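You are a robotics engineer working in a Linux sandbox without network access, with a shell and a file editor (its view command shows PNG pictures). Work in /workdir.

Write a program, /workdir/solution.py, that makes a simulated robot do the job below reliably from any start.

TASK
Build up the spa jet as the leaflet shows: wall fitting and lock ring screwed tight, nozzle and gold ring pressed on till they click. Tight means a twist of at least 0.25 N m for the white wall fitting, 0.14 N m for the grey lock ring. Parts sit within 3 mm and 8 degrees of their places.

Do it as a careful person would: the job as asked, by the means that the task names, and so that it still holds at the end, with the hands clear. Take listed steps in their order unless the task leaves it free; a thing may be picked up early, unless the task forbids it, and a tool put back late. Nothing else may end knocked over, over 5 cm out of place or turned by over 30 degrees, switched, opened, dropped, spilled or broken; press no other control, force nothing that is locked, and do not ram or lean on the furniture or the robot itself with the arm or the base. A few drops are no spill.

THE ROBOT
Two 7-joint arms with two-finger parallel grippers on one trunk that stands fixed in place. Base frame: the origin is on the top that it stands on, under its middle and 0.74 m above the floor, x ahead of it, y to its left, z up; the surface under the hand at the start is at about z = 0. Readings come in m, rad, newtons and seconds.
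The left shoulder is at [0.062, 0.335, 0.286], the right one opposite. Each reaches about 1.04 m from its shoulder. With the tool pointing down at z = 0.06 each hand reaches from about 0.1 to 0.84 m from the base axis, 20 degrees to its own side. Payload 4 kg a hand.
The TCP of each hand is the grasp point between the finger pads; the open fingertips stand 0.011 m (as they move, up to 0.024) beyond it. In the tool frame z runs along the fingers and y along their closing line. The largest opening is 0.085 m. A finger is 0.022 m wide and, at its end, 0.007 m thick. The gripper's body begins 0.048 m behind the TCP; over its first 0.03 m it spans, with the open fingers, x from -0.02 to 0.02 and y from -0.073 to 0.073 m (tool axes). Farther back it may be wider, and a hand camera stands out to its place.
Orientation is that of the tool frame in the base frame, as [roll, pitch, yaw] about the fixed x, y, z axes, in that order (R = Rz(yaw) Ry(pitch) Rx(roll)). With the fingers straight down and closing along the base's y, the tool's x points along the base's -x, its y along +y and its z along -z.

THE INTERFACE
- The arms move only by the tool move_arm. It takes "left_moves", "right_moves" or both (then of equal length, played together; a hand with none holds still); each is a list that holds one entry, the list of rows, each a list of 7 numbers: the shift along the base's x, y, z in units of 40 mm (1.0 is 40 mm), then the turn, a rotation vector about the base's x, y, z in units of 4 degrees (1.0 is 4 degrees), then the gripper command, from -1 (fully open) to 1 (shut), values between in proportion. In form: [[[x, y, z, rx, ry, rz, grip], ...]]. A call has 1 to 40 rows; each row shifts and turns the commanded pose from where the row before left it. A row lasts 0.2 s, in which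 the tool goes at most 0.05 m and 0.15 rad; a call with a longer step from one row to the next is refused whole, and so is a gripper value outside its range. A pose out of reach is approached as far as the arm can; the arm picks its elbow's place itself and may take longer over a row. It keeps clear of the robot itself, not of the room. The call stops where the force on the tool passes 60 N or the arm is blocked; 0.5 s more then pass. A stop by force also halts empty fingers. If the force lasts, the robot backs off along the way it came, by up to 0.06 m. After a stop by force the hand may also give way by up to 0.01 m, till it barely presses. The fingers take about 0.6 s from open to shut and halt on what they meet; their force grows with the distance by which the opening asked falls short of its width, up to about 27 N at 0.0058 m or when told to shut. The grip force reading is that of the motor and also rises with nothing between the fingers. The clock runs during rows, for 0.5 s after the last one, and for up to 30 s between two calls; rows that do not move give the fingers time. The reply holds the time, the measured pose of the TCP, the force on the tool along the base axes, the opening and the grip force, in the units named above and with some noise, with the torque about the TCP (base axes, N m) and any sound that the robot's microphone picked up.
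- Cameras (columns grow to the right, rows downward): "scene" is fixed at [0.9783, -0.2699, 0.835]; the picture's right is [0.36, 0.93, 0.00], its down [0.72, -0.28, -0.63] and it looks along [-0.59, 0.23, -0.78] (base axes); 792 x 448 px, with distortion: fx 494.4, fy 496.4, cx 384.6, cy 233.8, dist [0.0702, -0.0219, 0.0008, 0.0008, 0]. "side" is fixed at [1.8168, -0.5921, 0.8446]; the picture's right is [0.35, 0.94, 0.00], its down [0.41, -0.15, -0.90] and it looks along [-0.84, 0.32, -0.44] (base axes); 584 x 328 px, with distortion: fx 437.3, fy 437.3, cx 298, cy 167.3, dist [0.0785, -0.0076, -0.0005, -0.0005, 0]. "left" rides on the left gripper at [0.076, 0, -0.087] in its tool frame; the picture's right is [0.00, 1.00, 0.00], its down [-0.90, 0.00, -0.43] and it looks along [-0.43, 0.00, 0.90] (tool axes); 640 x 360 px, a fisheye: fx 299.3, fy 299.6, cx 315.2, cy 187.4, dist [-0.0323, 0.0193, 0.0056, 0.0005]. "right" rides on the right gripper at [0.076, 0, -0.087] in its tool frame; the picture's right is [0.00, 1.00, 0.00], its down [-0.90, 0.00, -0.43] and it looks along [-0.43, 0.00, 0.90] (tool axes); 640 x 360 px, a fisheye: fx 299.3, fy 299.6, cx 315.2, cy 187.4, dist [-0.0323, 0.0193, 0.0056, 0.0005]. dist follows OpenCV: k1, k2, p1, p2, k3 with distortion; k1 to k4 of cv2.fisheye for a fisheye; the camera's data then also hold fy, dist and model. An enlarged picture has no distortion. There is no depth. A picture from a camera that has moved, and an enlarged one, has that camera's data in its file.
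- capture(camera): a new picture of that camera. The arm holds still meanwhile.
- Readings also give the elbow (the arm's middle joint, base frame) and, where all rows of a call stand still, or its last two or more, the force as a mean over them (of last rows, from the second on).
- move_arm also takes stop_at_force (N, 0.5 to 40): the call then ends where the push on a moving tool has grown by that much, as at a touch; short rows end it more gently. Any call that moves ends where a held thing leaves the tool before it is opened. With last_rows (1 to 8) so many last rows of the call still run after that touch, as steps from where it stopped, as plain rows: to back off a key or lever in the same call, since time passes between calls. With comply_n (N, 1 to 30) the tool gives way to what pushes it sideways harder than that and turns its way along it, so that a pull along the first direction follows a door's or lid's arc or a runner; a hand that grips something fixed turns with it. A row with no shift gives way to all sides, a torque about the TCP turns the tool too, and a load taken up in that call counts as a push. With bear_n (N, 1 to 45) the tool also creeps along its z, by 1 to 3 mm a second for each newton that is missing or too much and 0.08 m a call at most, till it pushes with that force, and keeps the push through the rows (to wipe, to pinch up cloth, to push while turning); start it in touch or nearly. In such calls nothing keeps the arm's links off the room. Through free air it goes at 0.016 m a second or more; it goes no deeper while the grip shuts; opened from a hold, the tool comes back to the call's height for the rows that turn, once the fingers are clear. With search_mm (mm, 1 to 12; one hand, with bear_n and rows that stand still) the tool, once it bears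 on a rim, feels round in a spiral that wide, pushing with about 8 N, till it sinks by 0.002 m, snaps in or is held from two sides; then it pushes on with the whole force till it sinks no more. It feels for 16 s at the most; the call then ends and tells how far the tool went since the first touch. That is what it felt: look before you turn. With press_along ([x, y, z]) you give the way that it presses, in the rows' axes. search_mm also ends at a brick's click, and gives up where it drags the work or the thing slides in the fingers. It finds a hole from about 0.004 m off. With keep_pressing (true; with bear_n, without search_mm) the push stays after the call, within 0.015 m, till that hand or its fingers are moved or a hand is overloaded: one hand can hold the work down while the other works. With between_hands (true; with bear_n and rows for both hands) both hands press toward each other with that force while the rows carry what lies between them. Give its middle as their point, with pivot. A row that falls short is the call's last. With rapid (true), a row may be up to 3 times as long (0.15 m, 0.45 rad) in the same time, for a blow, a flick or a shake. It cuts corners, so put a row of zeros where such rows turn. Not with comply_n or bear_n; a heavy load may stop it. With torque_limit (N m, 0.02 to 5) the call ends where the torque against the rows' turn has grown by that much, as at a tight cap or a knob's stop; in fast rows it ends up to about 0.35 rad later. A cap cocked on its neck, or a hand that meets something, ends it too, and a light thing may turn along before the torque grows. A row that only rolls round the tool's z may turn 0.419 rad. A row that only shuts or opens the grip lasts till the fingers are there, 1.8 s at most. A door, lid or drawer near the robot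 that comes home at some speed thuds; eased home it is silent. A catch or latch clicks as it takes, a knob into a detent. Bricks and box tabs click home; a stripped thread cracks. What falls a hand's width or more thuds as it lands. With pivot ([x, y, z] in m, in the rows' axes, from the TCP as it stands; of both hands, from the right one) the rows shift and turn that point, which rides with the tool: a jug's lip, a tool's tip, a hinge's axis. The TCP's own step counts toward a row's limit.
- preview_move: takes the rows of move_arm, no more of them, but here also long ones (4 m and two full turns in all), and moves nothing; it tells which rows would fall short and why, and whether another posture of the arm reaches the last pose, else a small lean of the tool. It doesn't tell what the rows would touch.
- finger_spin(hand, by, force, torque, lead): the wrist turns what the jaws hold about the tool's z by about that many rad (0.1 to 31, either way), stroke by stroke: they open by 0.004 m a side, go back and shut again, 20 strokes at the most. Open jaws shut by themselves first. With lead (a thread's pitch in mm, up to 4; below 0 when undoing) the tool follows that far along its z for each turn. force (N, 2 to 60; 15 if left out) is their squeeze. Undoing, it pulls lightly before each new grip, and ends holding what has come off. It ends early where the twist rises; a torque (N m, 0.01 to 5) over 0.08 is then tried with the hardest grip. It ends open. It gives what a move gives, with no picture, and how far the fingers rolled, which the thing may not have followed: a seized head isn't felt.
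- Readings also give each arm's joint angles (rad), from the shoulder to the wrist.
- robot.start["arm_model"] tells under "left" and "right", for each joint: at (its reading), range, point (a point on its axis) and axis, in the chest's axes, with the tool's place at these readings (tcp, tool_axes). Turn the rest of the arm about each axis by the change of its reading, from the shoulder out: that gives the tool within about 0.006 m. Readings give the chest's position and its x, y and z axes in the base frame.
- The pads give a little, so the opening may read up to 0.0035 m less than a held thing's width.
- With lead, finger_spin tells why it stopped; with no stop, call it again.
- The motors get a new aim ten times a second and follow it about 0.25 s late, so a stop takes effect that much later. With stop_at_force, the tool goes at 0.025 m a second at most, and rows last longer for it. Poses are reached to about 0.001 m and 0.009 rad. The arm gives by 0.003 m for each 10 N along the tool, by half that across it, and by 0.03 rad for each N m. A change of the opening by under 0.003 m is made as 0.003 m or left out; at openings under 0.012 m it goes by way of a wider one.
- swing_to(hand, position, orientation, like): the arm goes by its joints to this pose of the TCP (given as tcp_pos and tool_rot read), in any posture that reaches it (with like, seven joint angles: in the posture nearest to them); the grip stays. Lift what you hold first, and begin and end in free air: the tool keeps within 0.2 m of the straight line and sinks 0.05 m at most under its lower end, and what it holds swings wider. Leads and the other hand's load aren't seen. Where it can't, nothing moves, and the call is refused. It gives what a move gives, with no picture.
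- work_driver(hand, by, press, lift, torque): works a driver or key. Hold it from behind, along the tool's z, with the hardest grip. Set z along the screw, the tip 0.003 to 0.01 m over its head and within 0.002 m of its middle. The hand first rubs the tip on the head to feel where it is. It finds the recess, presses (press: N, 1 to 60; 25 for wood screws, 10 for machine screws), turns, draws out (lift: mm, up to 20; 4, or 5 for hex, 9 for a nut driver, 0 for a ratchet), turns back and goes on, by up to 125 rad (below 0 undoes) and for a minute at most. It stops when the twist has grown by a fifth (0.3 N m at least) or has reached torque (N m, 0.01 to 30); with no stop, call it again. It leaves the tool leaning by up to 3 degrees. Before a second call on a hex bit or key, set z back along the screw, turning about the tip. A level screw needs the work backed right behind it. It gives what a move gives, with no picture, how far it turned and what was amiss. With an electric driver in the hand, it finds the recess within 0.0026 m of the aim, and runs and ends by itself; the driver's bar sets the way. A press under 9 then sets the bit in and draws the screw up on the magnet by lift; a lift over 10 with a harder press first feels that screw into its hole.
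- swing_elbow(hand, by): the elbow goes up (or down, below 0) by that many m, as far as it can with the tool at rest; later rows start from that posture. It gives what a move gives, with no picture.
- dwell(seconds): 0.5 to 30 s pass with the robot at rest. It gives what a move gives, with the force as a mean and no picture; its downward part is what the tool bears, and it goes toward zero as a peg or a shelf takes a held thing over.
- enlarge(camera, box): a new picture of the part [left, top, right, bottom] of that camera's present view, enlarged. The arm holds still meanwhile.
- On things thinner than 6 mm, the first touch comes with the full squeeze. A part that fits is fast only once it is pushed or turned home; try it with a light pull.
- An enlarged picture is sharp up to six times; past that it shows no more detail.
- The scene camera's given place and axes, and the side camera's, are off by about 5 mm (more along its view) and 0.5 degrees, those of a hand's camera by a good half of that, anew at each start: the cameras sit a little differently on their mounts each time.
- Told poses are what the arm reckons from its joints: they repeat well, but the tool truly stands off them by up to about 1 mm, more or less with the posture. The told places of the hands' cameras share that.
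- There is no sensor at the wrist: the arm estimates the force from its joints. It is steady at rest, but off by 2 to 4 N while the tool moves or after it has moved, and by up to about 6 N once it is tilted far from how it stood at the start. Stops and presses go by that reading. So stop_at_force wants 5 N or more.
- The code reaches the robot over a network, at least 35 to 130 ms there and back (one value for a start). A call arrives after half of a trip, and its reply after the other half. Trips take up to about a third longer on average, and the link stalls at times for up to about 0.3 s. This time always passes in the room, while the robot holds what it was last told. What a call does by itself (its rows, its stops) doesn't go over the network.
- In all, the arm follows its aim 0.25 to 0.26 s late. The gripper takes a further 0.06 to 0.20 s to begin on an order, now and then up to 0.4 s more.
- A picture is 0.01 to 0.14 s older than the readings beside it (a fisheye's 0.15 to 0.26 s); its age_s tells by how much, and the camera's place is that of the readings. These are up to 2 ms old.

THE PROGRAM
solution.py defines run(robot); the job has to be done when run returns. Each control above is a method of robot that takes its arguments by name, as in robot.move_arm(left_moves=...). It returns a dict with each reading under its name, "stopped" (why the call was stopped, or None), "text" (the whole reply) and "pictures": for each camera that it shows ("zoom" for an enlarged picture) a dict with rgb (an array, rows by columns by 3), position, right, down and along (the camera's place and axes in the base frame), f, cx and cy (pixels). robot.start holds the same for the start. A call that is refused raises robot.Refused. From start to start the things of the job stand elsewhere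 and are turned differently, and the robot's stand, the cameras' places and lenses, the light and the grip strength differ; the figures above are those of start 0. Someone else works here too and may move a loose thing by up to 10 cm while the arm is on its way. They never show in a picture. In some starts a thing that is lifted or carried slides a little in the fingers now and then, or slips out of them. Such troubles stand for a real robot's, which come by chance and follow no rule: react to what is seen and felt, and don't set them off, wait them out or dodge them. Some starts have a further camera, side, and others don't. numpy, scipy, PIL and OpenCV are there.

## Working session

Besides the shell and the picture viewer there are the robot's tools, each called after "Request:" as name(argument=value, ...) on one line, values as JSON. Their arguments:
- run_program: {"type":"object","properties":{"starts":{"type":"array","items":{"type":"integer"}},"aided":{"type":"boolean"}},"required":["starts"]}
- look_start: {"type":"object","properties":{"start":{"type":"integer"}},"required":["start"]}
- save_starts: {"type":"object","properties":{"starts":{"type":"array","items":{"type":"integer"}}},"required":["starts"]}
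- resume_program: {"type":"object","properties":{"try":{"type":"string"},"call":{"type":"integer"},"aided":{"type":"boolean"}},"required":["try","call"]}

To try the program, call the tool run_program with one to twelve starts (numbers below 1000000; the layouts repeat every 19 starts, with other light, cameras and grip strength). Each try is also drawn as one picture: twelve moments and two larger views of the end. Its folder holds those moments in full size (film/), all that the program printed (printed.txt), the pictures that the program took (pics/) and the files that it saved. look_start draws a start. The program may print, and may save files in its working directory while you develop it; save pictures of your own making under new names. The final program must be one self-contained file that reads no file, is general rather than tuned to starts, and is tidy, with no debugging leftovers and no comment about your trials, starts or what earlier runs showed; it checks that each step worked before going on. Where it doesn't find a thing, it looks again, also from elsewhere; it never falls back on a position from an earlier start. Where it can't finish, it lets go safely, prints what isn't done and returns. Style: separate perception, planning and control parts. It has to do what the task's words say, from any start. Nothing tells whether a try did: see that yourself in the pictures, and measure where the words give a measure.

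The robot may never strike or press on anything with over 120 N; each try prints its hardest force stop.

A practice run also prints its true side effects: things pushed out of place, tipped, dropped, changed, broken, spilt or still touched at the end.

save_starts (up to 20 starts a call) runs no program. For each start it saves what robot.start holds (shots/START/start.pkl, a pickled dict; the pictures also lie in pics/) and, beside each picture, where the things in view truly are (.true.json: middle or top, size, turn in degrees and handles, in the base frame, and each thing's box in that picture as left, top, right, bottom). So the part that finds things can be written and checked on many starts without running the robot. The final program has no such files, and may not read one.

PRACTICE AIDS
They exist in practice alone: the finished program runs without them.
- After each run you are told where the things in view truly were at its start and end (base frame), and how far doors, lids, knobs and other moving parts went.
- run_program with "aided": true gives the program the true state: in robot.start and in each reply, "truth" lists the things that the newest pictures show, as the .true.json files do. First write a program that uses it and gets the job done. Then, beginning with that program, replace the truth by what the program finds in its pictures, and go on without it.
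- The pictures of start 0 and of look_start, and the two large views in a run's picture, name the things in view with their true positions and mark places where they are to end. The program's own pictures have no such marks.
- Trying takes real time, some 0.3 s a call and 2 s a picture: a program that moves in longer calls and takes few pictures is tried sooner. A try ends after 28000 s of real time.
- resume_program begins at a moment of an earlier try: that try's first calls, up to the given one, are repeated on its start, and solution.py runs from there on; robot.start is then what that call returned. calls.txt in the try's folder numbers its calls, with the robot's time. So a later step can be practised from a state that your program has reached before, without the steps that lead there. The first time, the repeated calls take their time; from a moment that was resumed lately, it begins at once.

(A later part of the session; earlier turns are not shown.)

```bash
cd /workdir; sed -n 300,471p src/d_planning.py; cat src/e_control.py
```

```text
def opening_for(name):
    return 0.02 if name == "gasket" else 2 * SHAPES[name].radius + 0.012


def in_tool_at(thing, pose):
    axes = tool_axes(*pose[3:])
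    return thing.moved(axes.T, -axes.T @ pose[:3])


def between_pads(thing, jaws):
    """A part as closing jaws leave it, midway between them; but the gasket, taken by its wall, stays."""
    if thing.name == "gasket":
        return thing
    closing_line = jaws.axes[:, 1]
    waist = thing.middle if abs(thing.axis @ closing_line) > 0.7 else thing.at(HOLDS[thing.name][1])
    return thing.shifted((jaws.tcp - waist) @ closing_line * closing_line)


def pads_over(point, floor, yaw, lean, width, side=0):
    """The pose at which the pads cover a point, with their lowest corner just clear of the floor under it."""
    low_side = 0.008 * np.clip(lean / (30 * DEG), -1, 1)
    clear = floor + (0.0 if side else 0.0018) + (PAD_HALF_WIDTH - abs(low_side)) * abs(math.sin(lean))
    return pose_at([*point[:2], max(point[2] - 0.008, clear)], yaw, lean, [low_side, side * GASKET_WALL, fingertip_reach(width)])


def grasps_across(thing, yaw, lean, **more):
    """The grasp across a part's waist; for the gasket, the grasps on its wall to either side."""
    width, waist, tip_height = HOLDS[thing.name]
    sides = (-1, 1) if thing.name == "gasket" else (0,)
    if thing.tilt < UPRIGHT and lean == 0:
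        poses = [pose_at(thing.at(tip_height), yaw, 0, [0, side * GASKET_WALL, fingertip_reach(width)]) for side in sides]
    else:
        width = 2 * thing.shape.radius if thing.name == "eyeball" else width
        poses = [pads_over(thing.at(waist), thing.bottom, yaw, lean, width, side) for side in sides]
    return [Grasp(pose, width, opening_for(thing.name), **more) for pose in poses]


def level_yaws(thing):
    """The yaws at which the jaws close square to a part's axis."""
    return YAWS if math.sin(thing.tilt) < 0.14 else thing.direction + np.array([0, math.pi])


def fitting_grasps(thing):
    """Grasps from straight above on an upright part."""
    return [grasp for yaw in level_yaws(thing) for grasp in grasps_across(thing, yaw, 0)]


def righting_grasps(thing):
    """Leaning grasps that turn a part upright, or part of the way there.

    The gold ring can't stand on its rim, so it is let go just above the table, tilted so that it tips upright.
    """
    grasps, directions = [], YAWS if math.sin(thing.tilt) < 0.14 else [thing.direction]
    for next_tilt in np.array([0, *HALFWAY_TILTS[thing.name]]) * DEG:
        swing = thing.tilt - next_tilt
        if UPRIGHT <= swing < 125 * DEG:
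            for direction, sense, offset in lattice(directions, [1, -1], np.array([0, 7, -7, 14, -14]) * DEG):
                grasps += grasps_across(thing, direction + (sense < 0) * math.pi, sense * (offset - swing / 2),
                                        next_tilt=next_tilt, penalty=5 * abs(offset) + 2 * next_tilt)
    gaps = [gap_at_release(thing, grasp) for grasp in grasps]
    return [replace(grasp, penalty=grasp.penalty + 800 * (gap - min(gaps))) for grasp, gap in zip(grasps, gaps)
            if gap < (0.028 if thing.name == "gold" else 0.004)]


def gap_at_release(thing, grasp):
    """How high over the table a part stays when it is set down from a grasp."""
    held = in_tool_at(thing, grasp.pose)
    pose = set_down_pose(held, np.zeros(3), 0, grasp.next_tilt)
    return held.moved(tool_axes(*pose[3:]), pose[:3]).bottom


def useful_grasps(thing):
    return fitting_grasps(thing) if thing.tilt < UPRIGHT else righting_grasps(thing)


def fetching_grasps(thing):
    """Grasps with which a part can be brought to a better place as it lies."""
    return [grasp for lean in LEANS for yaw in level_yaws(thing)
            for grasp in grasps_across(thing, yaw, lean, next_tilt=thing.resting_tilt, penalty=4 * abs(lean))]


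def spanning_grasps(thing):
    """Grasps on the two ends of a lying part, or right across the gasket."""
    lying = math.sin(thing.tilt) > 0.94
    width = thing.shape.height * math.sin(thing.tilt) + 0.002 if lying else 2 * thing.shape.radius
    return [Grasp(pads_over(thing.middle, thing.bottom, yaw + lying * math.pi / 2, lean, width), width, width + 0.012,
                  thing.resting_tilt, 4 * abs(lean))
            for lean in LEANS for yaw in level_yaws(thing) if lying or thing.name == "gasket"]


def approach(grasp, thing):
    """The pose from which the jaws come down round a part, and the grasp's own."""
    tips = grasp.pose[2] - fingertip_reach(grasp.opening) * math.cos(grasp.pose[4])
    lift = max(thing.top - tips, 0) + 0.012 + PAD_HALF_WIDTH * abs(math.sin(grasp.pose[4]))
    return [shifted(backed_off(grasp.pose, 0.01), lift * UP), shifted(grasp.pose, 0.002 * UP)]


def shoves(scene, thing):
    """Strokes of the closed fingertips that slide a part into the open, and what speaks against each.

    A stroke is three poses: over its beginning, at it, and at its end. It begins behind the part, or in the gasket.
    """
    gasket, others = thing.name == "gasket", [thing.name]
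    allowed, strokes, penalties = np.minimum(scene.room(thing.balls, others), 0) - 0.002, [], []
    for direction, length, side in lattice(scene.body[2] + YAWS, [0.04, 0.08], [-1, 1] if gasket else [-1]):
        way = heading(direction)
        passed = thing.balls + np.linspace(0, length, 9)[:, None, None] * [*way, 0]
        goal = (thing.middle + length * way)[:2]
        if (scene.room(passed, others) < allowed).any() or (np.abs(scene.table - goal) < 0.07).any():
            continue
        room = min(scene.room(np.array([*goal, 0, thing.spread]), others), 0.04)
        reach = ((thing.middle - thing.balls[:, :3]) @ way).max()
        if side > 0 and reach < 0.018:
            continue
        start = thing.middle - (side < 0) * (reach + 0.016) * way
        highest = thing.middle[2] - side * GASKET_WALL * (thing.axis @ way) + 0.001 if gasket else thing.top - 0.003
        for height, yaw, lean in lattice(np.arange(thing.bottom + 0.002, highest, 0.003), scene.body[2] + YAWS[::2], LEANS):
            if side > 0 or math.sin(lean) * math.cos(yaw - direction) > -0.1:
                begin = pose_at([*start[:2], height], yaw, lean, [0, 0, fingertip_reach(0.0)])
                strokes.append([shifted(begin, (thing.top + 0.015 - height) * UP), begin, shifted(begin, (length + 0.01) * way)])
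                penalties.append(2 * abs(lean) + 10 * length + 100 * (0.04 - room + max(height - thing.middle[2], 0)))
    return np.reshape(strokes, (-1, 3, 5)), np.array(penalties)


def upright_lean(held):
    """The lean of the tool at which a held part (given in the tool frame) stands upright."""
    return math.atan2(-held.axis[0], -held.axis[2])


def free_spots(scene, shoulders, count=8):
    """Places on the table with much room round them, where a hand can work from straight above."""
    spots = on_table(scene.table, 0.025, border=0.12)
    balls = np.column_stack([spots[:, :2], np.zeros((len(spots), 2))])
    room = np.minimum(scene.room(balls), gap_to_balls(balls, np.vstack([MAST_BALLS, [[*at[:2], 0, 0.1] for at in shoulders]])))
    distances = np.array([np.linalg.norm(spots[:, :2] - at[:2], axis=1) for at in shoulders])
    worth = np.minimum(room, 0.1) - 0.5 * np.maximum(np.abs(distances - 0.45).min(0) - 0.06, 0) \
        - 0.05 * np.linalg.norm(spots[:, :2] - scene.body[:2], axis=1)
    chosen = []
    while len(chosen) < count and worth.max() > 0:
        chosen.append(spots[worth.argmax()])
        worth[np.linalg.norm(spots - chosen[-1], axis=1) < 0.09] = 0
    return chosen


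def set_down_pose(held, spot, yaw, tilt):
    """The tool pose at which a held part rests on a spot with a tilt, or is as low as the hand allows."""
    if abs(held.axis[1]) > 0.7:
        lean = math.atan2(-held.middle[0], 0.016)
    else:
        lean = min((wrap(upright_lean(held) - sense * tilt) for sense in (1, -1)), key=abs)
    thing = held.moved(tool_axes(yaw, lean), np.zeros(3))
    room = room_above_table(hand_balls(opening_for(held.name)), np.array([[0, 0, 0, yaw, lean]]))[0]
    return np.array([*(spot[:2] - thing.middle[:2]), max(-thing.bottom, 0.001 - room), yaw, lean])


def set_down_choices(planner, held, tilt):
    """Spots and yaws for setting down a held part, with how awkward each leaves it for the next grasp."""
    spots = free_spots(planner.scene, [chain.points[1] for chain in planner.chains.values()])
    choices, penalties = [(spot, yaw) for spot in spots for yaw in YAWS], []
    model = resting(held.name, np.zeros(3), tilt, 0.0)
    grasps = useful_grasps(model) or fetching_grasps(model)
    poses, extras = np.array([grasp.pose for grasp in grasps]), np.array([grasp.penalty for grasp in grasps])
    lying = math.sin(tilt) > 0.14
    for spot in spots:
        places = [[*spot[:2], held.moved(tool_axes(*set_down_pose(held, spot, yaw, tilt)[3:]), 0).direction]
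                  for yaw in (YAWS if lying else YAWS[:1])]
        next_poses = np.concatenate([placed(poses, places), poses[:, 3:] + np.array(places)[:, None, 2:] * [1, 0]], axis=2)
        strains = planner.awkwardness(next_poses.reshape(-1, 5), hand_balls(grasps[0].opening)).reshape(len(places), -1)
        penalties += list(np.broadcast_to((strains + extras).min(1), len(YAWS)))
    return choices, np.array(penalties)


# ======================================================================================
# Control
# ======================================================================================

JAW_STEP = 0.0032
PARKING = ((0.42, 0.3, 0.78, 65), (0.52, 0.3, 0.72, 65), (0.42, 0.36, 0.7, 50), (0.55, 0.36, 0.68, 80))


class Arm:
    """Moves one arm through tool poses, takes its camera's pictures and keeps its newest readings."""

    def __init__(self, robot, hand, readings):
        self.robot, self.hand, self.readings = robot, hand, readings
        self.grip, self.mount, self.parked = -1.0, np.zeros(6), False
        self.held = self.held_quality = self.dropped = self.body_axis = None
        self.sounds = ""

    def read(self, name):
        return np.array(self.readings[f"{self.hand}_{name}"])

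    @property
    def position(self):
        return self.read("tcp_pos")

    @property
    def axes(self):
        return Rotation.from_euler("xyz", self.read("tool_rot")).as_matrix()

    @property
    def pose(self):
        axes = self.axes
        yaw = math.atan2(-axes[0, 1], axes[1, 1])
        return np.array([*self.position, yaw, math.atan2(axes[:, 2] @ heading(yaw), -axes[2, 2])])

    @property
    def posture(self):
        return self.read("joint angles")

    @property
    def opening(self):
        return float(self.read("gripper_width"))

    @property
    def tip_height(self):
        return self.position[2] + fingertip_reach(self.opening) * self.axes[2, 2]

    def call(self, control, **arguments):
        try:
            reply = getattr(self.robot, control)(**arguments)
        except self.robot.Refused as refusal:
            raise Trouble(f"{control} was refused: {refusal}") from None
        self.readings.update({key: value for key, value in reply.items() if key.startswith(HANDS)})
        self.sounds += f" {reply.get('heard', '')}"
        return reply

    def send(self, rows, **options):
        return self.call("move_arm", **{f"{self.hand}_moves": [np.array(rows, float).tolist()]}, **options)

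    def still_rows(self, count):
        return count * [[0, 0, 0, 0, 0, 0, self.grip]]

    def rows_through(self, poses, speed):
        """Rows that lead from where the tool is through the poses, turning the short way, at a speed in m/s."""
        rows, position, axes, last = [], self.position, self.axes, self.pose
        for pose in poses:
            leg = np.append(pose[:3] - last[:3], wrap(pose[3:] - last[3:]))
            count = math.ceil(max(np.linalg.norm(leg[:3]) / (0.2 * speed), math.hypot(*leg[3:]) / 0.135))
            if np.abs(leg).max() < 1e-4 and rows:
                continue
            for share in np.linspace(0, 1, max(count, 1) + 1)[1:]:
                step = last + share * leg
                step_axes = tool_axes(*step[3:])
                rotation = Rotation.from_matrix(step_axes @ axes.T).as_rotvec()
                rows.append([*((step[:3] - position) / 0.04), *(rotation / (4 * DEG)), self.grip])
                position, axes = step[:3], step_axes
            last = pose
        return rows

    def move(self, *poses, speed=0.2, settle=1, **options):
        """Goes through the poses. Tells whether it ended on a touch that was asked for."""
        self.parked = False
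        for _ in range(3):
            rows = self.rows_through(poses, speed) + self.still_rows(settle)
            for first in range(0, len(rows), 40):
                stopped = self.send(rows[first:first + 40], **options)["stopped"]
                if stopped and "left the tool" in stopped:
                    self.send(self.still_rows(2))
                    self.check_hold()
                    break
                self.check_hold()
                if stopped and "stop_at_force" in options:
                    return True
                if stopped:
                    raise Trouble(stopped)
            poses, miss = poses[-1:], np.linalg.norm(self.position - poses[-1][:3])
            if miss < 0.004 or "stop_at_force" in options:
                return False
            if miss > 0.03:
                break
        raise Trouble(f"the {self.hand} arm fell short")

    def move_exactly(self, pose, tolerance=0.3 * MM):
        for _ in range(4):
            self.move(pose, speed=0.06)
            if np.linalg.norm((self.position - pose[:3]) * [1, 1, 0.5]) < tolerance:
                break

    def feel_down(self, distance, force=5):
        """Goes slowly down till it touches, by the distance at most. Tells whether it touched."""
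        return self.move(shifted(self.pose, -distance * UP), speed=0.008, settle=0, stop_at_force=force)

    def push_down(self, force):
        """Pushes on what is just under the tool with up to a force, and takes the strain off again."""
        depth = 0.008 + force * ARM_GIVE
        aim = self.position[2] - depth
        if not self.feel_down(depth, force):
            self.send([[0, 0, (self.position[2] - aim) / 0.04, 0, 0, 0, self.grip]])

    def spin(self, by, **options):
        """Turns what is between the jaws. Gives the reason why it stopped early, or an empty text."""
        return self.call("finger_spin", hand=self.hand, by=float(by), **options)["stopped"] or ""

    def rise_to(self, height, speed=0.08):
        """Goes straight up till the fingertips are at a height."""
        if height > self.tip_height:
            self.move(shifted(self.pose, (height - self.tip_height) * UP), speed=speed, settle=2)

    def set_opening(self, opening):
        self.grip = float(np.clip(1 - 2 * opening / FULL_OPENING, -1, 1))
        self.held = None
        self.send(self.still_rows(1))

    def ease_jaws(self, first, last):
        """Goes from one opening to another in small steps, so that the pads don't flick a light part away."""
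        for opening in np.linspace(first, last, int(abs(last - first) / JAW_STEP) + 1)[1:]:
            self.set_opening(opening)

    def release(self, opening):
        """Takes the squeeze off bit by bit, and opens the jaws."""
        if self.grip == 1 and self.opening > 0.003:
            self.ease_jaws(self.opening - 0.0076, min(opening, self.opening + 0.0054))
        self.set_opening(opening)

    def check_hold(self):
        if self.held is not None and self.opening < 0.003:
            self.dropped, self.held = self.in_base(self.held), None
            raise Trouble(f"the {self.dropped.name} slipped out of the fingers")

    def in_tool(self, thing):
        return thing.moved(self.axes.T, -self.axes.T @ self.position)

    def in_base(self, thing):
        return thing.moved(self.axes, self.position)

    @property
    def jaws(self):
        return Jaws(self.position, self.axes, self.opening)

    def enlarged(self, point, radius):
        """An enlarged picture of what lies within the radius of a point."""
        camera = dict(self.robot.start["pictures"][self.hand])
        right, down, along = (self.axes @ CAMERA_AXES).T
        camera.update(position=self.position + self.axes @ CAMERA_IN_TOOL, right=right, down=down, along=along)
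        view = View(camera, self.mount)
        half = max(45.0, radius * view.pixels_per_metre(point))
        centre = np.clip(view.project(point), 30, view.size - 30)
        box = [*np.maximum(centre - half, 0), *np.minimum(centre + half, view.size)]
        return self.call("enlarge", camera=self.hand, box=[int(edge) for edge in box])["pictures"]["zoom"]

    def gauge(self, point, radius, others=()):
        return Gauge(View(self.enlarged(point, radius), self.mount), self.jaws, others)


class Bench:
    """Both arms at the table. One works at a time, and the other waits high up on its own side."""

    def __init__(self, robot):
        readings = dict(robot.start)
        self.robot, self.scene = robot, Scene()
        self.planner = Planner(robot.start, self.scene)
        self.arms = [Arm(robot, hand, readings) for hand in HANDS]

    def other(self, arm):
        return self.arms[1 - self.arms.index(arm)]

    @property
    def calibrated(self):
        return [arm for arm in self.arms if arm.body_axis is not None]

    def balls_of(self, arm):
        return self.planner.robot_balls(arm.hand, arm.posture, arm.opening)

    def view(self, picture, arm=None):
        """A picture with its kinds of surface told apart."""
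        robot = np.vstack([MAST_BALLS, *map(self.balls_of, self.arms)])
        return View(picture, arm.mount).classify(robot, arm.jaws) if arm else View(picture).classify(robot)

    def picture(self, camera):
        return self.robot.capture(camera=camera)["pictures"][camera]

    def capture(self, arm=None):
        return self.view(self.picture(arm.hand if arm else "scene"), arm)

    def route(self, arm, goals, ignore=(), penalties=0.0, opening=None, alone=False):
        balls = hand_balls(arm.opening if opening is None else opening)
        if arm.held is not None:
            balls = np.vstack([balls, arm.held.balls])
        other = self.other(arm)
        in_the_way = self.planner.chains[other.hand].column_balls() if alone else self.balls_of(other)
        return self.planner.best_route(arm.hand, arm.posture, arm.pose, goals, balls, in_the_way, ignore, penalties)

    def follow(self, arm, route):
        """Goes along a route as far as the goal's first pose. Tells whether the arm's links have kept to the plan.

        The robot picks its elbow's place itself, so this is checked after each wide swing.
        """
        chain, poses = self.planner.chains[arm.hand], []
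        for corner in range(1, 5):
            start, end = route.poses[corner - 1:corner + 1]
            poses += [(start + end) / 2, end] if abs(end[3] - start[3]) > 3 else [end]
            if corner == 4 or np.abs(route.postures[corner] - arm.posture)[:6].max() > 0.5:
                arm.move(*poses, speed=0.2 if arm.held is None else 0.15, settle=2 if corner == 4 else 0)
                if np.abs(chain.link_balls(arm.posture) - chain.link_balls(route.postures[corner])).max() > 0.015:
                    return False
                poses = []
        return True

    def travel(self, arm, goals, opening=None, **options):
        """Takes an arm to one of the goals, planning anew where it strays. Gives its last route, or None if there is none."""
        for _ in range(6):
            route = self.route(arm, goals, opening=opening, **options)
            if route is None:
                break
            if arm.held is None and opening is not None and abs(opening - arm.opening) > 0.002:
                arm.set_opening(opening)
            if self.follow(arm, route):
                return route
        return None

    def park(self, arm):
        """Takes an arm out of the way, and leaves it in a plain posture."""
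        if arm.parked:
            return
        side = 1 if arm.hand == "left" else -1
        poses = np.array([[x, side * y, z, side * yaw * DEG, (lean if yaw < 90 else -lean) * DEG]
                          for x, y, z, lean in PARKING for yaw in (0, 25, -25, 130, 155, 180, 205)])
        route = self.travel(arm, poses[:, None])
        unwound = (route is None or winding(arm.posture) > 0) and self.unwind(arm, poses)
        if route is None and not unwound:
            raise OutOfReach(f"the {arm.hand} arm can't get out of the way")
        arm.parked = True

    def swing(self, arm, posture):
        """Swings an arm to the tool pose of a posture. Tells whether the robot has taken that very posture."""
        position, axes = (value[0] for value in self.planner.chains[arm.hand].forward(posture)[:2])
        stopped = arm.call("swing_to", hand=arm.hand, position=position.tolist(), like=posture.tolist(),
                           orientation=Rotation.from_matrix(axes).as_euler("xyz").tolist())["stopped"]
        if stopped:
            raise Trouble(stopped)
        return np.abs(arm.posture - posture).max() < 0.5

    def unwind(self, arm, poses):
        """Swings an arm into a plain posture at one of the poses. Tells whether it got there.

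        The steps are short, so that the robot has little reason to pick a way of its own.
        """
        for _ in range(3):
            steps = self.planner.unwinding(arm.hand, arm.posture, poses, self.balls_of(self.other(arm)))
            if steps is None:
                break
            if all(self.swing(arm, posture) for posture in steps):
                return True
        return False

    def go(self, arms, goals, opening=None, **options):
        """Takes the best placed of the arms to one of the goals. Gives that arm, the goal's poses and its number."""
        for arm in arms:
            if (opening or 0) > arm.opening + 0.002 and self.planner.hand_room(arm.pose[None], hand_balls(opening), ())[0] < 0:
                self.park(arm)
        if len(arms) > 1:
            routes = {arm: self.route(arm, goals, opening=opening, alone=not self.other(arm).parked, **options) for arm in arms}
            arms = sorted((arm for arm in arms if routes[arm]), key=lambda arm: routes[arm].cost + 0.3 * arm.parked)
        for arm in arms:
            self.park(self.other(arm))
            route = self.travel(arm, goals, opening, **options)
            if route is not None:
                return arm, route.poses[4:], route.choice
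        raise OutOfReach("there is no safe route")
```

```bash
cd /workdir; cat src/a_base.py src/b_models.py
```

```text
"""Builds up the spa jet: nozzle, gasket, wall fitting, ball seat, eyeball, lock ring, gold ring.

The file has five parts: the models of things and tool, perception, planning, control, and the job.
Lengths are in metres and angles in radians, in the robot's base frame unless a name says otherwise.
A tool pose is (x, y, z, yaw, lean): the jaws' closing line is always level, yaw is the heading of
the hand's camera, and lean tips the fingers from straight down toward that heading.
"""
import contextlib
import copy
import math
from dataclasses import dataclass, field, replace

import cv2
import numpy as np
from scipy.optimize import least_squares
from scipy.spatial.transform import Rotation

MM = 0.001
DEG = math.pi / 180
UP = np.array([0.0, 0.0, 1.0])
HANDS = ("left", "right")

FULL_OPENING = 0.085
PAD_HALF_WIDTH = 0.011
ARM_GIVE = 0.0007  # along the tool, for each newton
CAMERA_IN_TOOL = np.array([0.076, 0.0, -0.087])
CAMERA_AXES = np.array([[0.0, -0.902, -0.431], [1.0, 0.0, 0.0], [0.0, -0.431, 0.902]])


class Trouble(Exception):
    """A step did not work out."""


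class OutOfReach(Trouble):
    """There is no safe route for a move."""


class Lost(Trouble):
    """A thing can't be found, so that trying again is of no use."""


def unit(vector):
    return np.asarray(vector, float) / np.linalg.norm(vector)


def heading(angle):
    return np.array([math.cos(angle), math.sin(angle), 0.0])


def wrap(angle):
    return (angle + math.pi) % (2 * math.pi) - math.pi


def turn(rotation_vector):
    return Rotation.from_rotvec(rotation_vector).as_matrix()


def ring(radius, height, count):
    angles = (np.arange(count) + 0.5) * 2 * math.pi / count
    return np.column_stack([radius * np.cos(angles), radius * np.sin(angles), np.full(count, height)])


def lattice(*values):
    """All combinations of the values, one to a row."""
    return np.stack(np.meshgrid(*values, indexing="ij"), -1).reshape(-1, len(values))


def tool_axes(yaw, lean):
    """The tool's x, y and z as the columns of a matrix (or of many, for arrays of angles)."""
    cy, sy, cl, sl = np.broadcast_arrays(np.cos(yaw), np.sin(yaw), np.cos(lean), np.sin(lean))
    x = np.stack([-cy * cl, -sy * cl, -sl], -1)
    y = np.stack([-sy, cy, 0 * cy], -1)
    z = np.stack([cy * sl, sy * sl, -cl], -1)
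    return np.stack([x, y, z], -1)


def pose_at(point, yaw, lean, in_tool=(0, 0, 0)):
    """The tool pose that puts a point of the tool frame at a point of the base frame."""
    return np.array([*(np.asarray(point) - tool_axes(yaw, lean) @ in_tool), yaw, lean])


def shifted(pose, shift):
    return np.array([*(pose[:3] + shift), *pose[3:]])


def backed_off(pose, distance):
    return shifted(pose, -distance * tool_axes(*pose[3:])[:, 2])


def fingertip_reach(opening):
    """How far the fingertips stand beyond the TCP: they swing forward as the jaws close."""
    return math.sqrt(0.057 ** 2 - (opening / 2 - 0.0052) ** 2) - 0.0326


def tips_at(point, yaw, opening):
    """The pose, pointing straight down, with a point midway between the fingertips."""
    return pose_at(point, yaw, 0, [0, 0, fingertip_reach(opening)])


# ======================================================================================
# Models of the things
# ======================================================================================

TABLE, RED, BLUE, GOLD, WOOD, WHITE, GREY, BLACK, HIDDEN = range(9)


class Shape:
    """A turned part. Its outline is (radius, height) in mm, from the foot up the outside and down the inside."""
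    CELL = 0.2 * MM
    SPACING = 1.5 * MM

    def __init__(self, outline, colours=(), tilts=(0,), plain_below=-1):
        self.outline = np.array(outline, float) * MM
        self.radius, self.height = self.outline.max(0)
        self.colours, self.tilts = colours, np.array(tilts) * DEG
        solid = np.zeros((int(self.height / self.CELL) + 5, int(self.radius / self.CELL) + 5), np.uint8)
        cv2.fillPoly(solid, [np.round(self.outline / self.CELL).astype(np.int32) + [0, 2]], 1)
        self.solid = cv2.erode(solid, np.ones((3, 3), np.uint8)).astype(bool)
        sides = np.roll(self.outline, -1, 0) - self.outline
        lengths, slopes = np.linalg.norm(sides, axis=1), np.arctan2(sides[:, 1], sides[:, 0])
        faces = np.array([[*(corner + share * side), *side[::-1] * [1, -1] / length]
                          for corner, side, length in zip(self.outline, sides, lengths)
                          for share in np.arange(0.5, max(1, length / self.SPACING)) * min(1, self.SPACING / length)])
        self.faces = faces[(np.abs(faces[:, 2]) > 0.05) & (faces[:, 1] > plain_below * MM)]
        sharp = (np.abs(wrap(slopes - np.roll(slopes, 1))) > 20 * DEG) & (self.outline[:, 1] > plain_below * MM)
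        self.creases = np.vstack([ring(radius, height, math.ceil(2 * math.pi * radius / self.SPACING))
                                  for radius, height in self.outline[sharp]])

    def contains(self, points):
        rows = np.clip((points[..., 2] / self.CELL + 2.5).astype(int), 0, len(self.solid) - 1)
        columns = np.minimum((np.hypot(points[..., 0], points[..., 1]) / self.CELL + 0.5).astype(int),
                             self.solid.shape[1] - 1)
        return self.solid[rows, columns]

    def edges(self, eye):
        """Points on the creases and on the silhouette as seen from an eye, and the edges' directions there."""
        radius, height, outward, upward = self.faces.T
        cosine = (radius - upward * (eye[2] - height) / outward) / max(math.hypot(*eye[:2]), 1e-6)
        grazing = np.abs(cosine) < 1
        angles = math.atan2(eye[1], eye[0]) + np.outer([1, -1], np.arccos(cosine[grazing])).ravel()
        faces = np.tile(self.faces[grazing], (2, 1))
        radial = np.column_stack([np.cos(angles), np.sin(angles), 0 * angles])
        points, normals = (radial * faces[:, [index]] + UP * faces[:, [index + 1]] for index in (0, 2))
        directions = np.vstack([np.cross(UP, self.creases), np.cross(normals, eye - points)])
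        return np.vstack([self.creases, points]), directions

    def mirror_edges(self, eye, up):
        """Points where a shiny part stops mirroring the table that it lies on, and the edges' directions there."""
        radial = ring(1.0, 0.0, 180)
        points, normals = (radial * self.faces[:, index, None, None] + UP * self.faces[:, index + 1, None, None]
                           for index in (0, 2))
        rays = (eye - points) / np.linalg.norm(eye - points, axis=2, keepdims=True)
        facing = (normals * rays).sum(2)
        skyward = 2 * facing * (normals @ up) - rays @ up > -0.03
        edge = (skyward != np.roll(skyward, 1, 1)) & (facing > 0)
        points, normals, rays, facing = points[edge], normals[edge], rays[edge], facing[edge]
        directions = np.cross(normals, (normals @ up)[:, None] * rays + facing[:, None] * up)
        directions[np.abs(normals[:, 2]) < 0.01] = UP
        return points, directions

    def foot_level(self, tilt):
        """How high the middle of the foot is over what the part rests on."""
        return (self.outline[:, 0] * math.sin(tilt) - self.outline[:, 1] * math.cos(tilt)).max()


BALL_HEIGHT = 16.8
BALL = [(12.5 * math.sin(angle), BALL_HEIGHT - 12.5 * math.cos(angle)) for angle in np.linspace(34, 146, 13) * DEG]
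SHAPES = {
    "body": Shape([(6.1, 55), (22, 55), (22, 79), (29, 79), (29, 84), (22.2, 84), (22.2, 86), (21.2, 87), (19.7, 87),
                   (18.8, 86.2), (18.8, 66), (7.6, 66), (6.1, 64.4)], plain_below=60),
    "nozzle": Shape([(3, 0), (4.7, 0), (5.8, 1), (5.8, 11.2), (8.2, 11.2), (8.2, 17.2), (6, 17.2), (6, 33.2), (5.2, 34),
                     (3, 34)], (BLUE,), (90, 0, 180)),
    "gasket": Shape([(23.4, 0), (29, 0), (29, 5), (23.4, 5), (22.6, 4.1), (22.6, 0.9)], (BLACK, GREY)),
    "fitting": Shape([(14.4, 0), (17.4, 0), (18.6, 1.1), (18.6, 14.8), (28.2, 14.8), (28.2, 20.8), (20.6, 20.8),
                      (20.6, 33.7), (19.6, 34.8), (17.2, 34.8), (16.4, 33.8), (16.4, 20.8), (9.4, 20.8), (9.4, 14.6),
                      (14.4, 14.6)], (WHITE,), (0, 180, 55, 121)),
    "seat": Shape([(7.7, 0), (15.3, 0), (16.05, 0.9), (16.05, 18), (12.8, 18), (7.7, 13)], (RED,), (0, 180, 90)),
    "eyeball": Shape([(4.4, 0), (5.9, 0), (6.9, 1), *BALL, (6.9, 41), (5.9, 42), (4.4, 42)],
                     (WHITE, GREY, BLACK, WOOD, GOLD), (0, 103, 180, 68)),
    "lock": Shape([(22.2, 0), (24.8, 0), (25, 29.2), (11, 29.2), (21, 15.6), (21.2, 0.6)], (GREY,), (0, 180, 90)),
    "gold": Shape([(25.5, 0), (28.9, 0), (28.75, 11.9), (27.6, 15.1), (15, 18.2), (12.6, 16.9), (12.6, 11.6), (25.5, 11.6)],
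                  (GOLD,), (0, 180, 90)),
}
FLANGE_HEIGHT = 0.084
# Boxes as half length, half width and height.
BOARD, BLOCK, REST = (0.085, 0.05, 0.012), (0.07, 0.03, 0.015), (0.04, 0.018, 0.008)
# Pipes as half length, radius and height of the top. The air pipe runs beside the water pipe, on the body's left.
WATER_PIPE, AIR_PIPE = (0.071, 0.018, 0.05), (0.051, 0.011, 0.06)
AIR_PIPE_OFFSET = 0.027
PARTS = ("nozzle", "gasket", "fitting", "seat", "eyeball", "lock", "gold")
# The height of each part's foot in the finished jet.
HOMES = {"body": 0.0, "nozzle": 0.055, "gasket": 0.084, "fitting": 0.0737, "seat": 0.095, "eyeball": 0.101,
         "lock": 0.0972, "gold": 0.1151}


@dataclass
class Thing:
    """Where a part is: the middle of its foot, the direction from its foot to its top, and how sure that is."""
    name: str
    foot: np.ndarray
    axis: np.ndarray = field(default_factory=UP.copy)
    doubt: float = 0.0

    @property
    def shape(self):
        return SHAPES[self.name]

    @property
    def middle(self):
        return self.at(self.shape.height / 2)

    @property
    def tilt(self):
        return math.acos(np.clip(self.axis[2], -1, 1))

    @property
    def top(self):
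        return self.foot[2] + self.shape.foot_level(math.pi - self.tilt)

    @property
    def bottom(self):
        return self.foot[2] - self.shape.foot_level(self.tilt)

    @property
    def direction(self):
        """The heading that its top is tilted toward."""
        return math.atan2(self.axis[1], self.axis[0])

    @property
    def resting_tilt(self):
        """The nearest of the tilts that it can rest with."""
        return self.shape.tilts[np.abs(self.shape.tilts - self.tilt).argmin()]

    @property
    def is_askew(self):
        return abs(self.tilt - self.resting_tilt) > 12 * DEG

    @property
    def spread(self):
        """The radius about its middle that it may take up on the table."""
        return math.hypot(self.shape.radius, math.sin(self.tilt) * self.shape.height / 2) + self.doubt

    @property
    def balls(self):
        """Points round it, as small balls."""
        outline = cv2.convexHull(np.float32(self.shape.outline))[:, 0]
        points = np.vstack([ring(radius, height, 8) for radius, height in outline[:: len(outline) // 5 + 1]])
        return np.column_stack([self.foot + points @ self.axes.T, np.full(len(points), 0.0005)])

    @property
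    def axes(self):
        across = unit(np.cross(self.axis, np.eye(3)[np.abs(self.axis).argmin()]))
        return np.column_stack([across, np.cross(self.axis, across), self.axis])

    def at(self, height):
        return self.foot + height * self.axis

    def moved(self, rotation, shift):
        return Thing(self.name, rotation @ self.foot + shift, rotation @ self.axis, self.doubt)

    def shifted(self, shift):
        return self.moved(np.eye(3), shift)

    def turned(self, rotation_vector, pivot):
        rotation = turn(rotation_vector)
        return self.moved(rotation, pivot - rotation @ pivot)


def resting(name, middle, tilt=0.0, direction=0.0, level=0.0):
    """A part that rests with its middle over a point, its top tilted toward a direction."""
    shape, axis = SHAPES[name], math.sin(tilt) * heading(direction) + math.cos(tilt) * UP
    return Thing(name, np.array([*(middle[:2] - axis[:2] * shape.height / 2), level + shape.foot_level(tilt)]), axis)


def at_home(name, body_axis=0.0):
    return Thing(name, body_axis + HOMES[name] * UP)


def gap_to_solid(balls, *beyond):
    """The gap between balls and a solid, from how far their middles lie beyond it in directions square to each other."""
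    return np.linalg.norm(np.maximum(beyond, 0), axis=0) + np.minimum(np.max(beyond, axis=0), 0) - balls[..., 3]


def offsets_from(place, balls):
    """Where balls are in the frame of a place (x, y, yaw): along it, and across it."""
    return ((balls[..., :2] - place[:2]) @ heading(place[2] + angle)[:2] for angle in (0, math.pi / 2))


def gap_to_box(balls, place, half_length, half_width, height):
    along, across = offsets_from(place, balls)
    return gap_to_solid(balls, np.abs(along) - half_length, np.abs(across) - half_width, balls[..., 2] - height)


def gap_to_pipe(balls, place, half_length, radius, top):
    along, across = offsets_from(place, balls)
    return gap_to_solid(balls, np.abs(along) - half_length, np.hypot(across, balls[..., 2] - top + radius) - radius)


def gap_to_cylinder(balls, centre, radius, height):
    return gap_to_solid(balls, np.hypot(balls[..., 0] - centre[0], balls[..., 1] - centre[1]) - radius, balls[..., 2] - height)


class Scene:
    """What is known of the table. Places are (x, y, yaw); the yaws of leaflet and wall point to their backs."""

    def __init__(self):
        self.table = self.body = self.block = self.rest = self.leaflet = self.wall = None
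        self.things = {}
        self.stack = ["body"]

    @property
    def stack_top(self):
        return max(HOMES[name] + SHAPES[name].height for name in self.stack)

    def on_body(self, name, body_axis):
        """A part in its place on the body, and the other parts that are there."""
        return at_home(name, body_axis), [at_home(other, body_axis) for other in self.stack if other != name]

    @property
    def supports(self):
        """The flat things that a part may lie on, by name, each as its place and its box."""
        flats = {"board": (self.body, BOARD), "block": (self.block, BLOCK), "rest": (self.rest, REST)}
        return {name: flat for name, flat in flats.items() if flat[0] is not None}

    @property
    def pipes(self):
        return [(self.body, WATER_PIPE), (self.body + AIR_PIPE_OFFSET * heading(self.body[2] + math.pi / 2), AIR_PIPE)]

    def levels_near(self, point, reach):
        """The heights of the supports within reach of a point, and the table's."""
        ball = np.array([*point[:2], 0, reach])
        return [box[2] for place, box in self.supports.values() if gap_to_box(ball, place, *box) < 0] + [0.0]

    def room_to_walls(self, balls):
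        room = np.full(balls.shape[:-1], 1.0)
        if self.wall is not None:
            room = (self.wall[:2] - balls[..., :2]) @ heading(self.wall[2])[:2] - balls[..., 3] - 0.015
        if self.leaflet is not None:
            (back, along), z = offsets_from(self.leaflet, balls), balls[..., 2]
            wedge = np.maximum.reduce([0.495 * z - 0.869 * (back + 0.096), back - 0.096, z - 0.265])
            room = np.minimum(room, gap_to_solid(balls, wedge, np.abs(along) - 0.21) - 0.2 * balls[..., 3] - 0.007)
        return room

    def room_to_pipes(self, balls):
        return np.minimum(*(gap_to_pipe(balls, place, *pipe) for place, pipe in self.pipes)) - 0.003

    def room_to_body(self, balls):
        return np.minimum(self.room_to_pipes(balls), gap_to_cylinder(balls, self.body, 0.029, self.stack_top) - 0.005)

    def allows(self, thing):
        """Whether a part could stay as it is: not within something, and askew or off the table only where it leans."""
        lies = thing.bottom < 0.003 and not thing.is_askew
        leans = -0.02 < self.room(thing.balls, [thing.name]).min() < 0.003
        return (lies or leans) and thing.bottom > -0.003 and self.room_to_pipes(thing.balls).min() > -0.009

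    def room(self, balls, ignore=()):
        """Room that each ball has to spare beside the safety margins; below 0 it is too close."""
        gaps = [self.room_to_walls(balls)]
        gaps += [gap_to_box(balls, place, *box) - 0.003 for name, (place, box) in self.supports.items() if name not in ignore]
        if self.body is not None:
            gaps.append(self.room_to_body(balls))
        for name, thing in self.things.items():
            if name not in ignore:
                gaps.append(gap_to_cylinder(balls, thing.middle, thing.spread, thing.top) - 0.004)
        return np.minimum.reduce(gaps)
```

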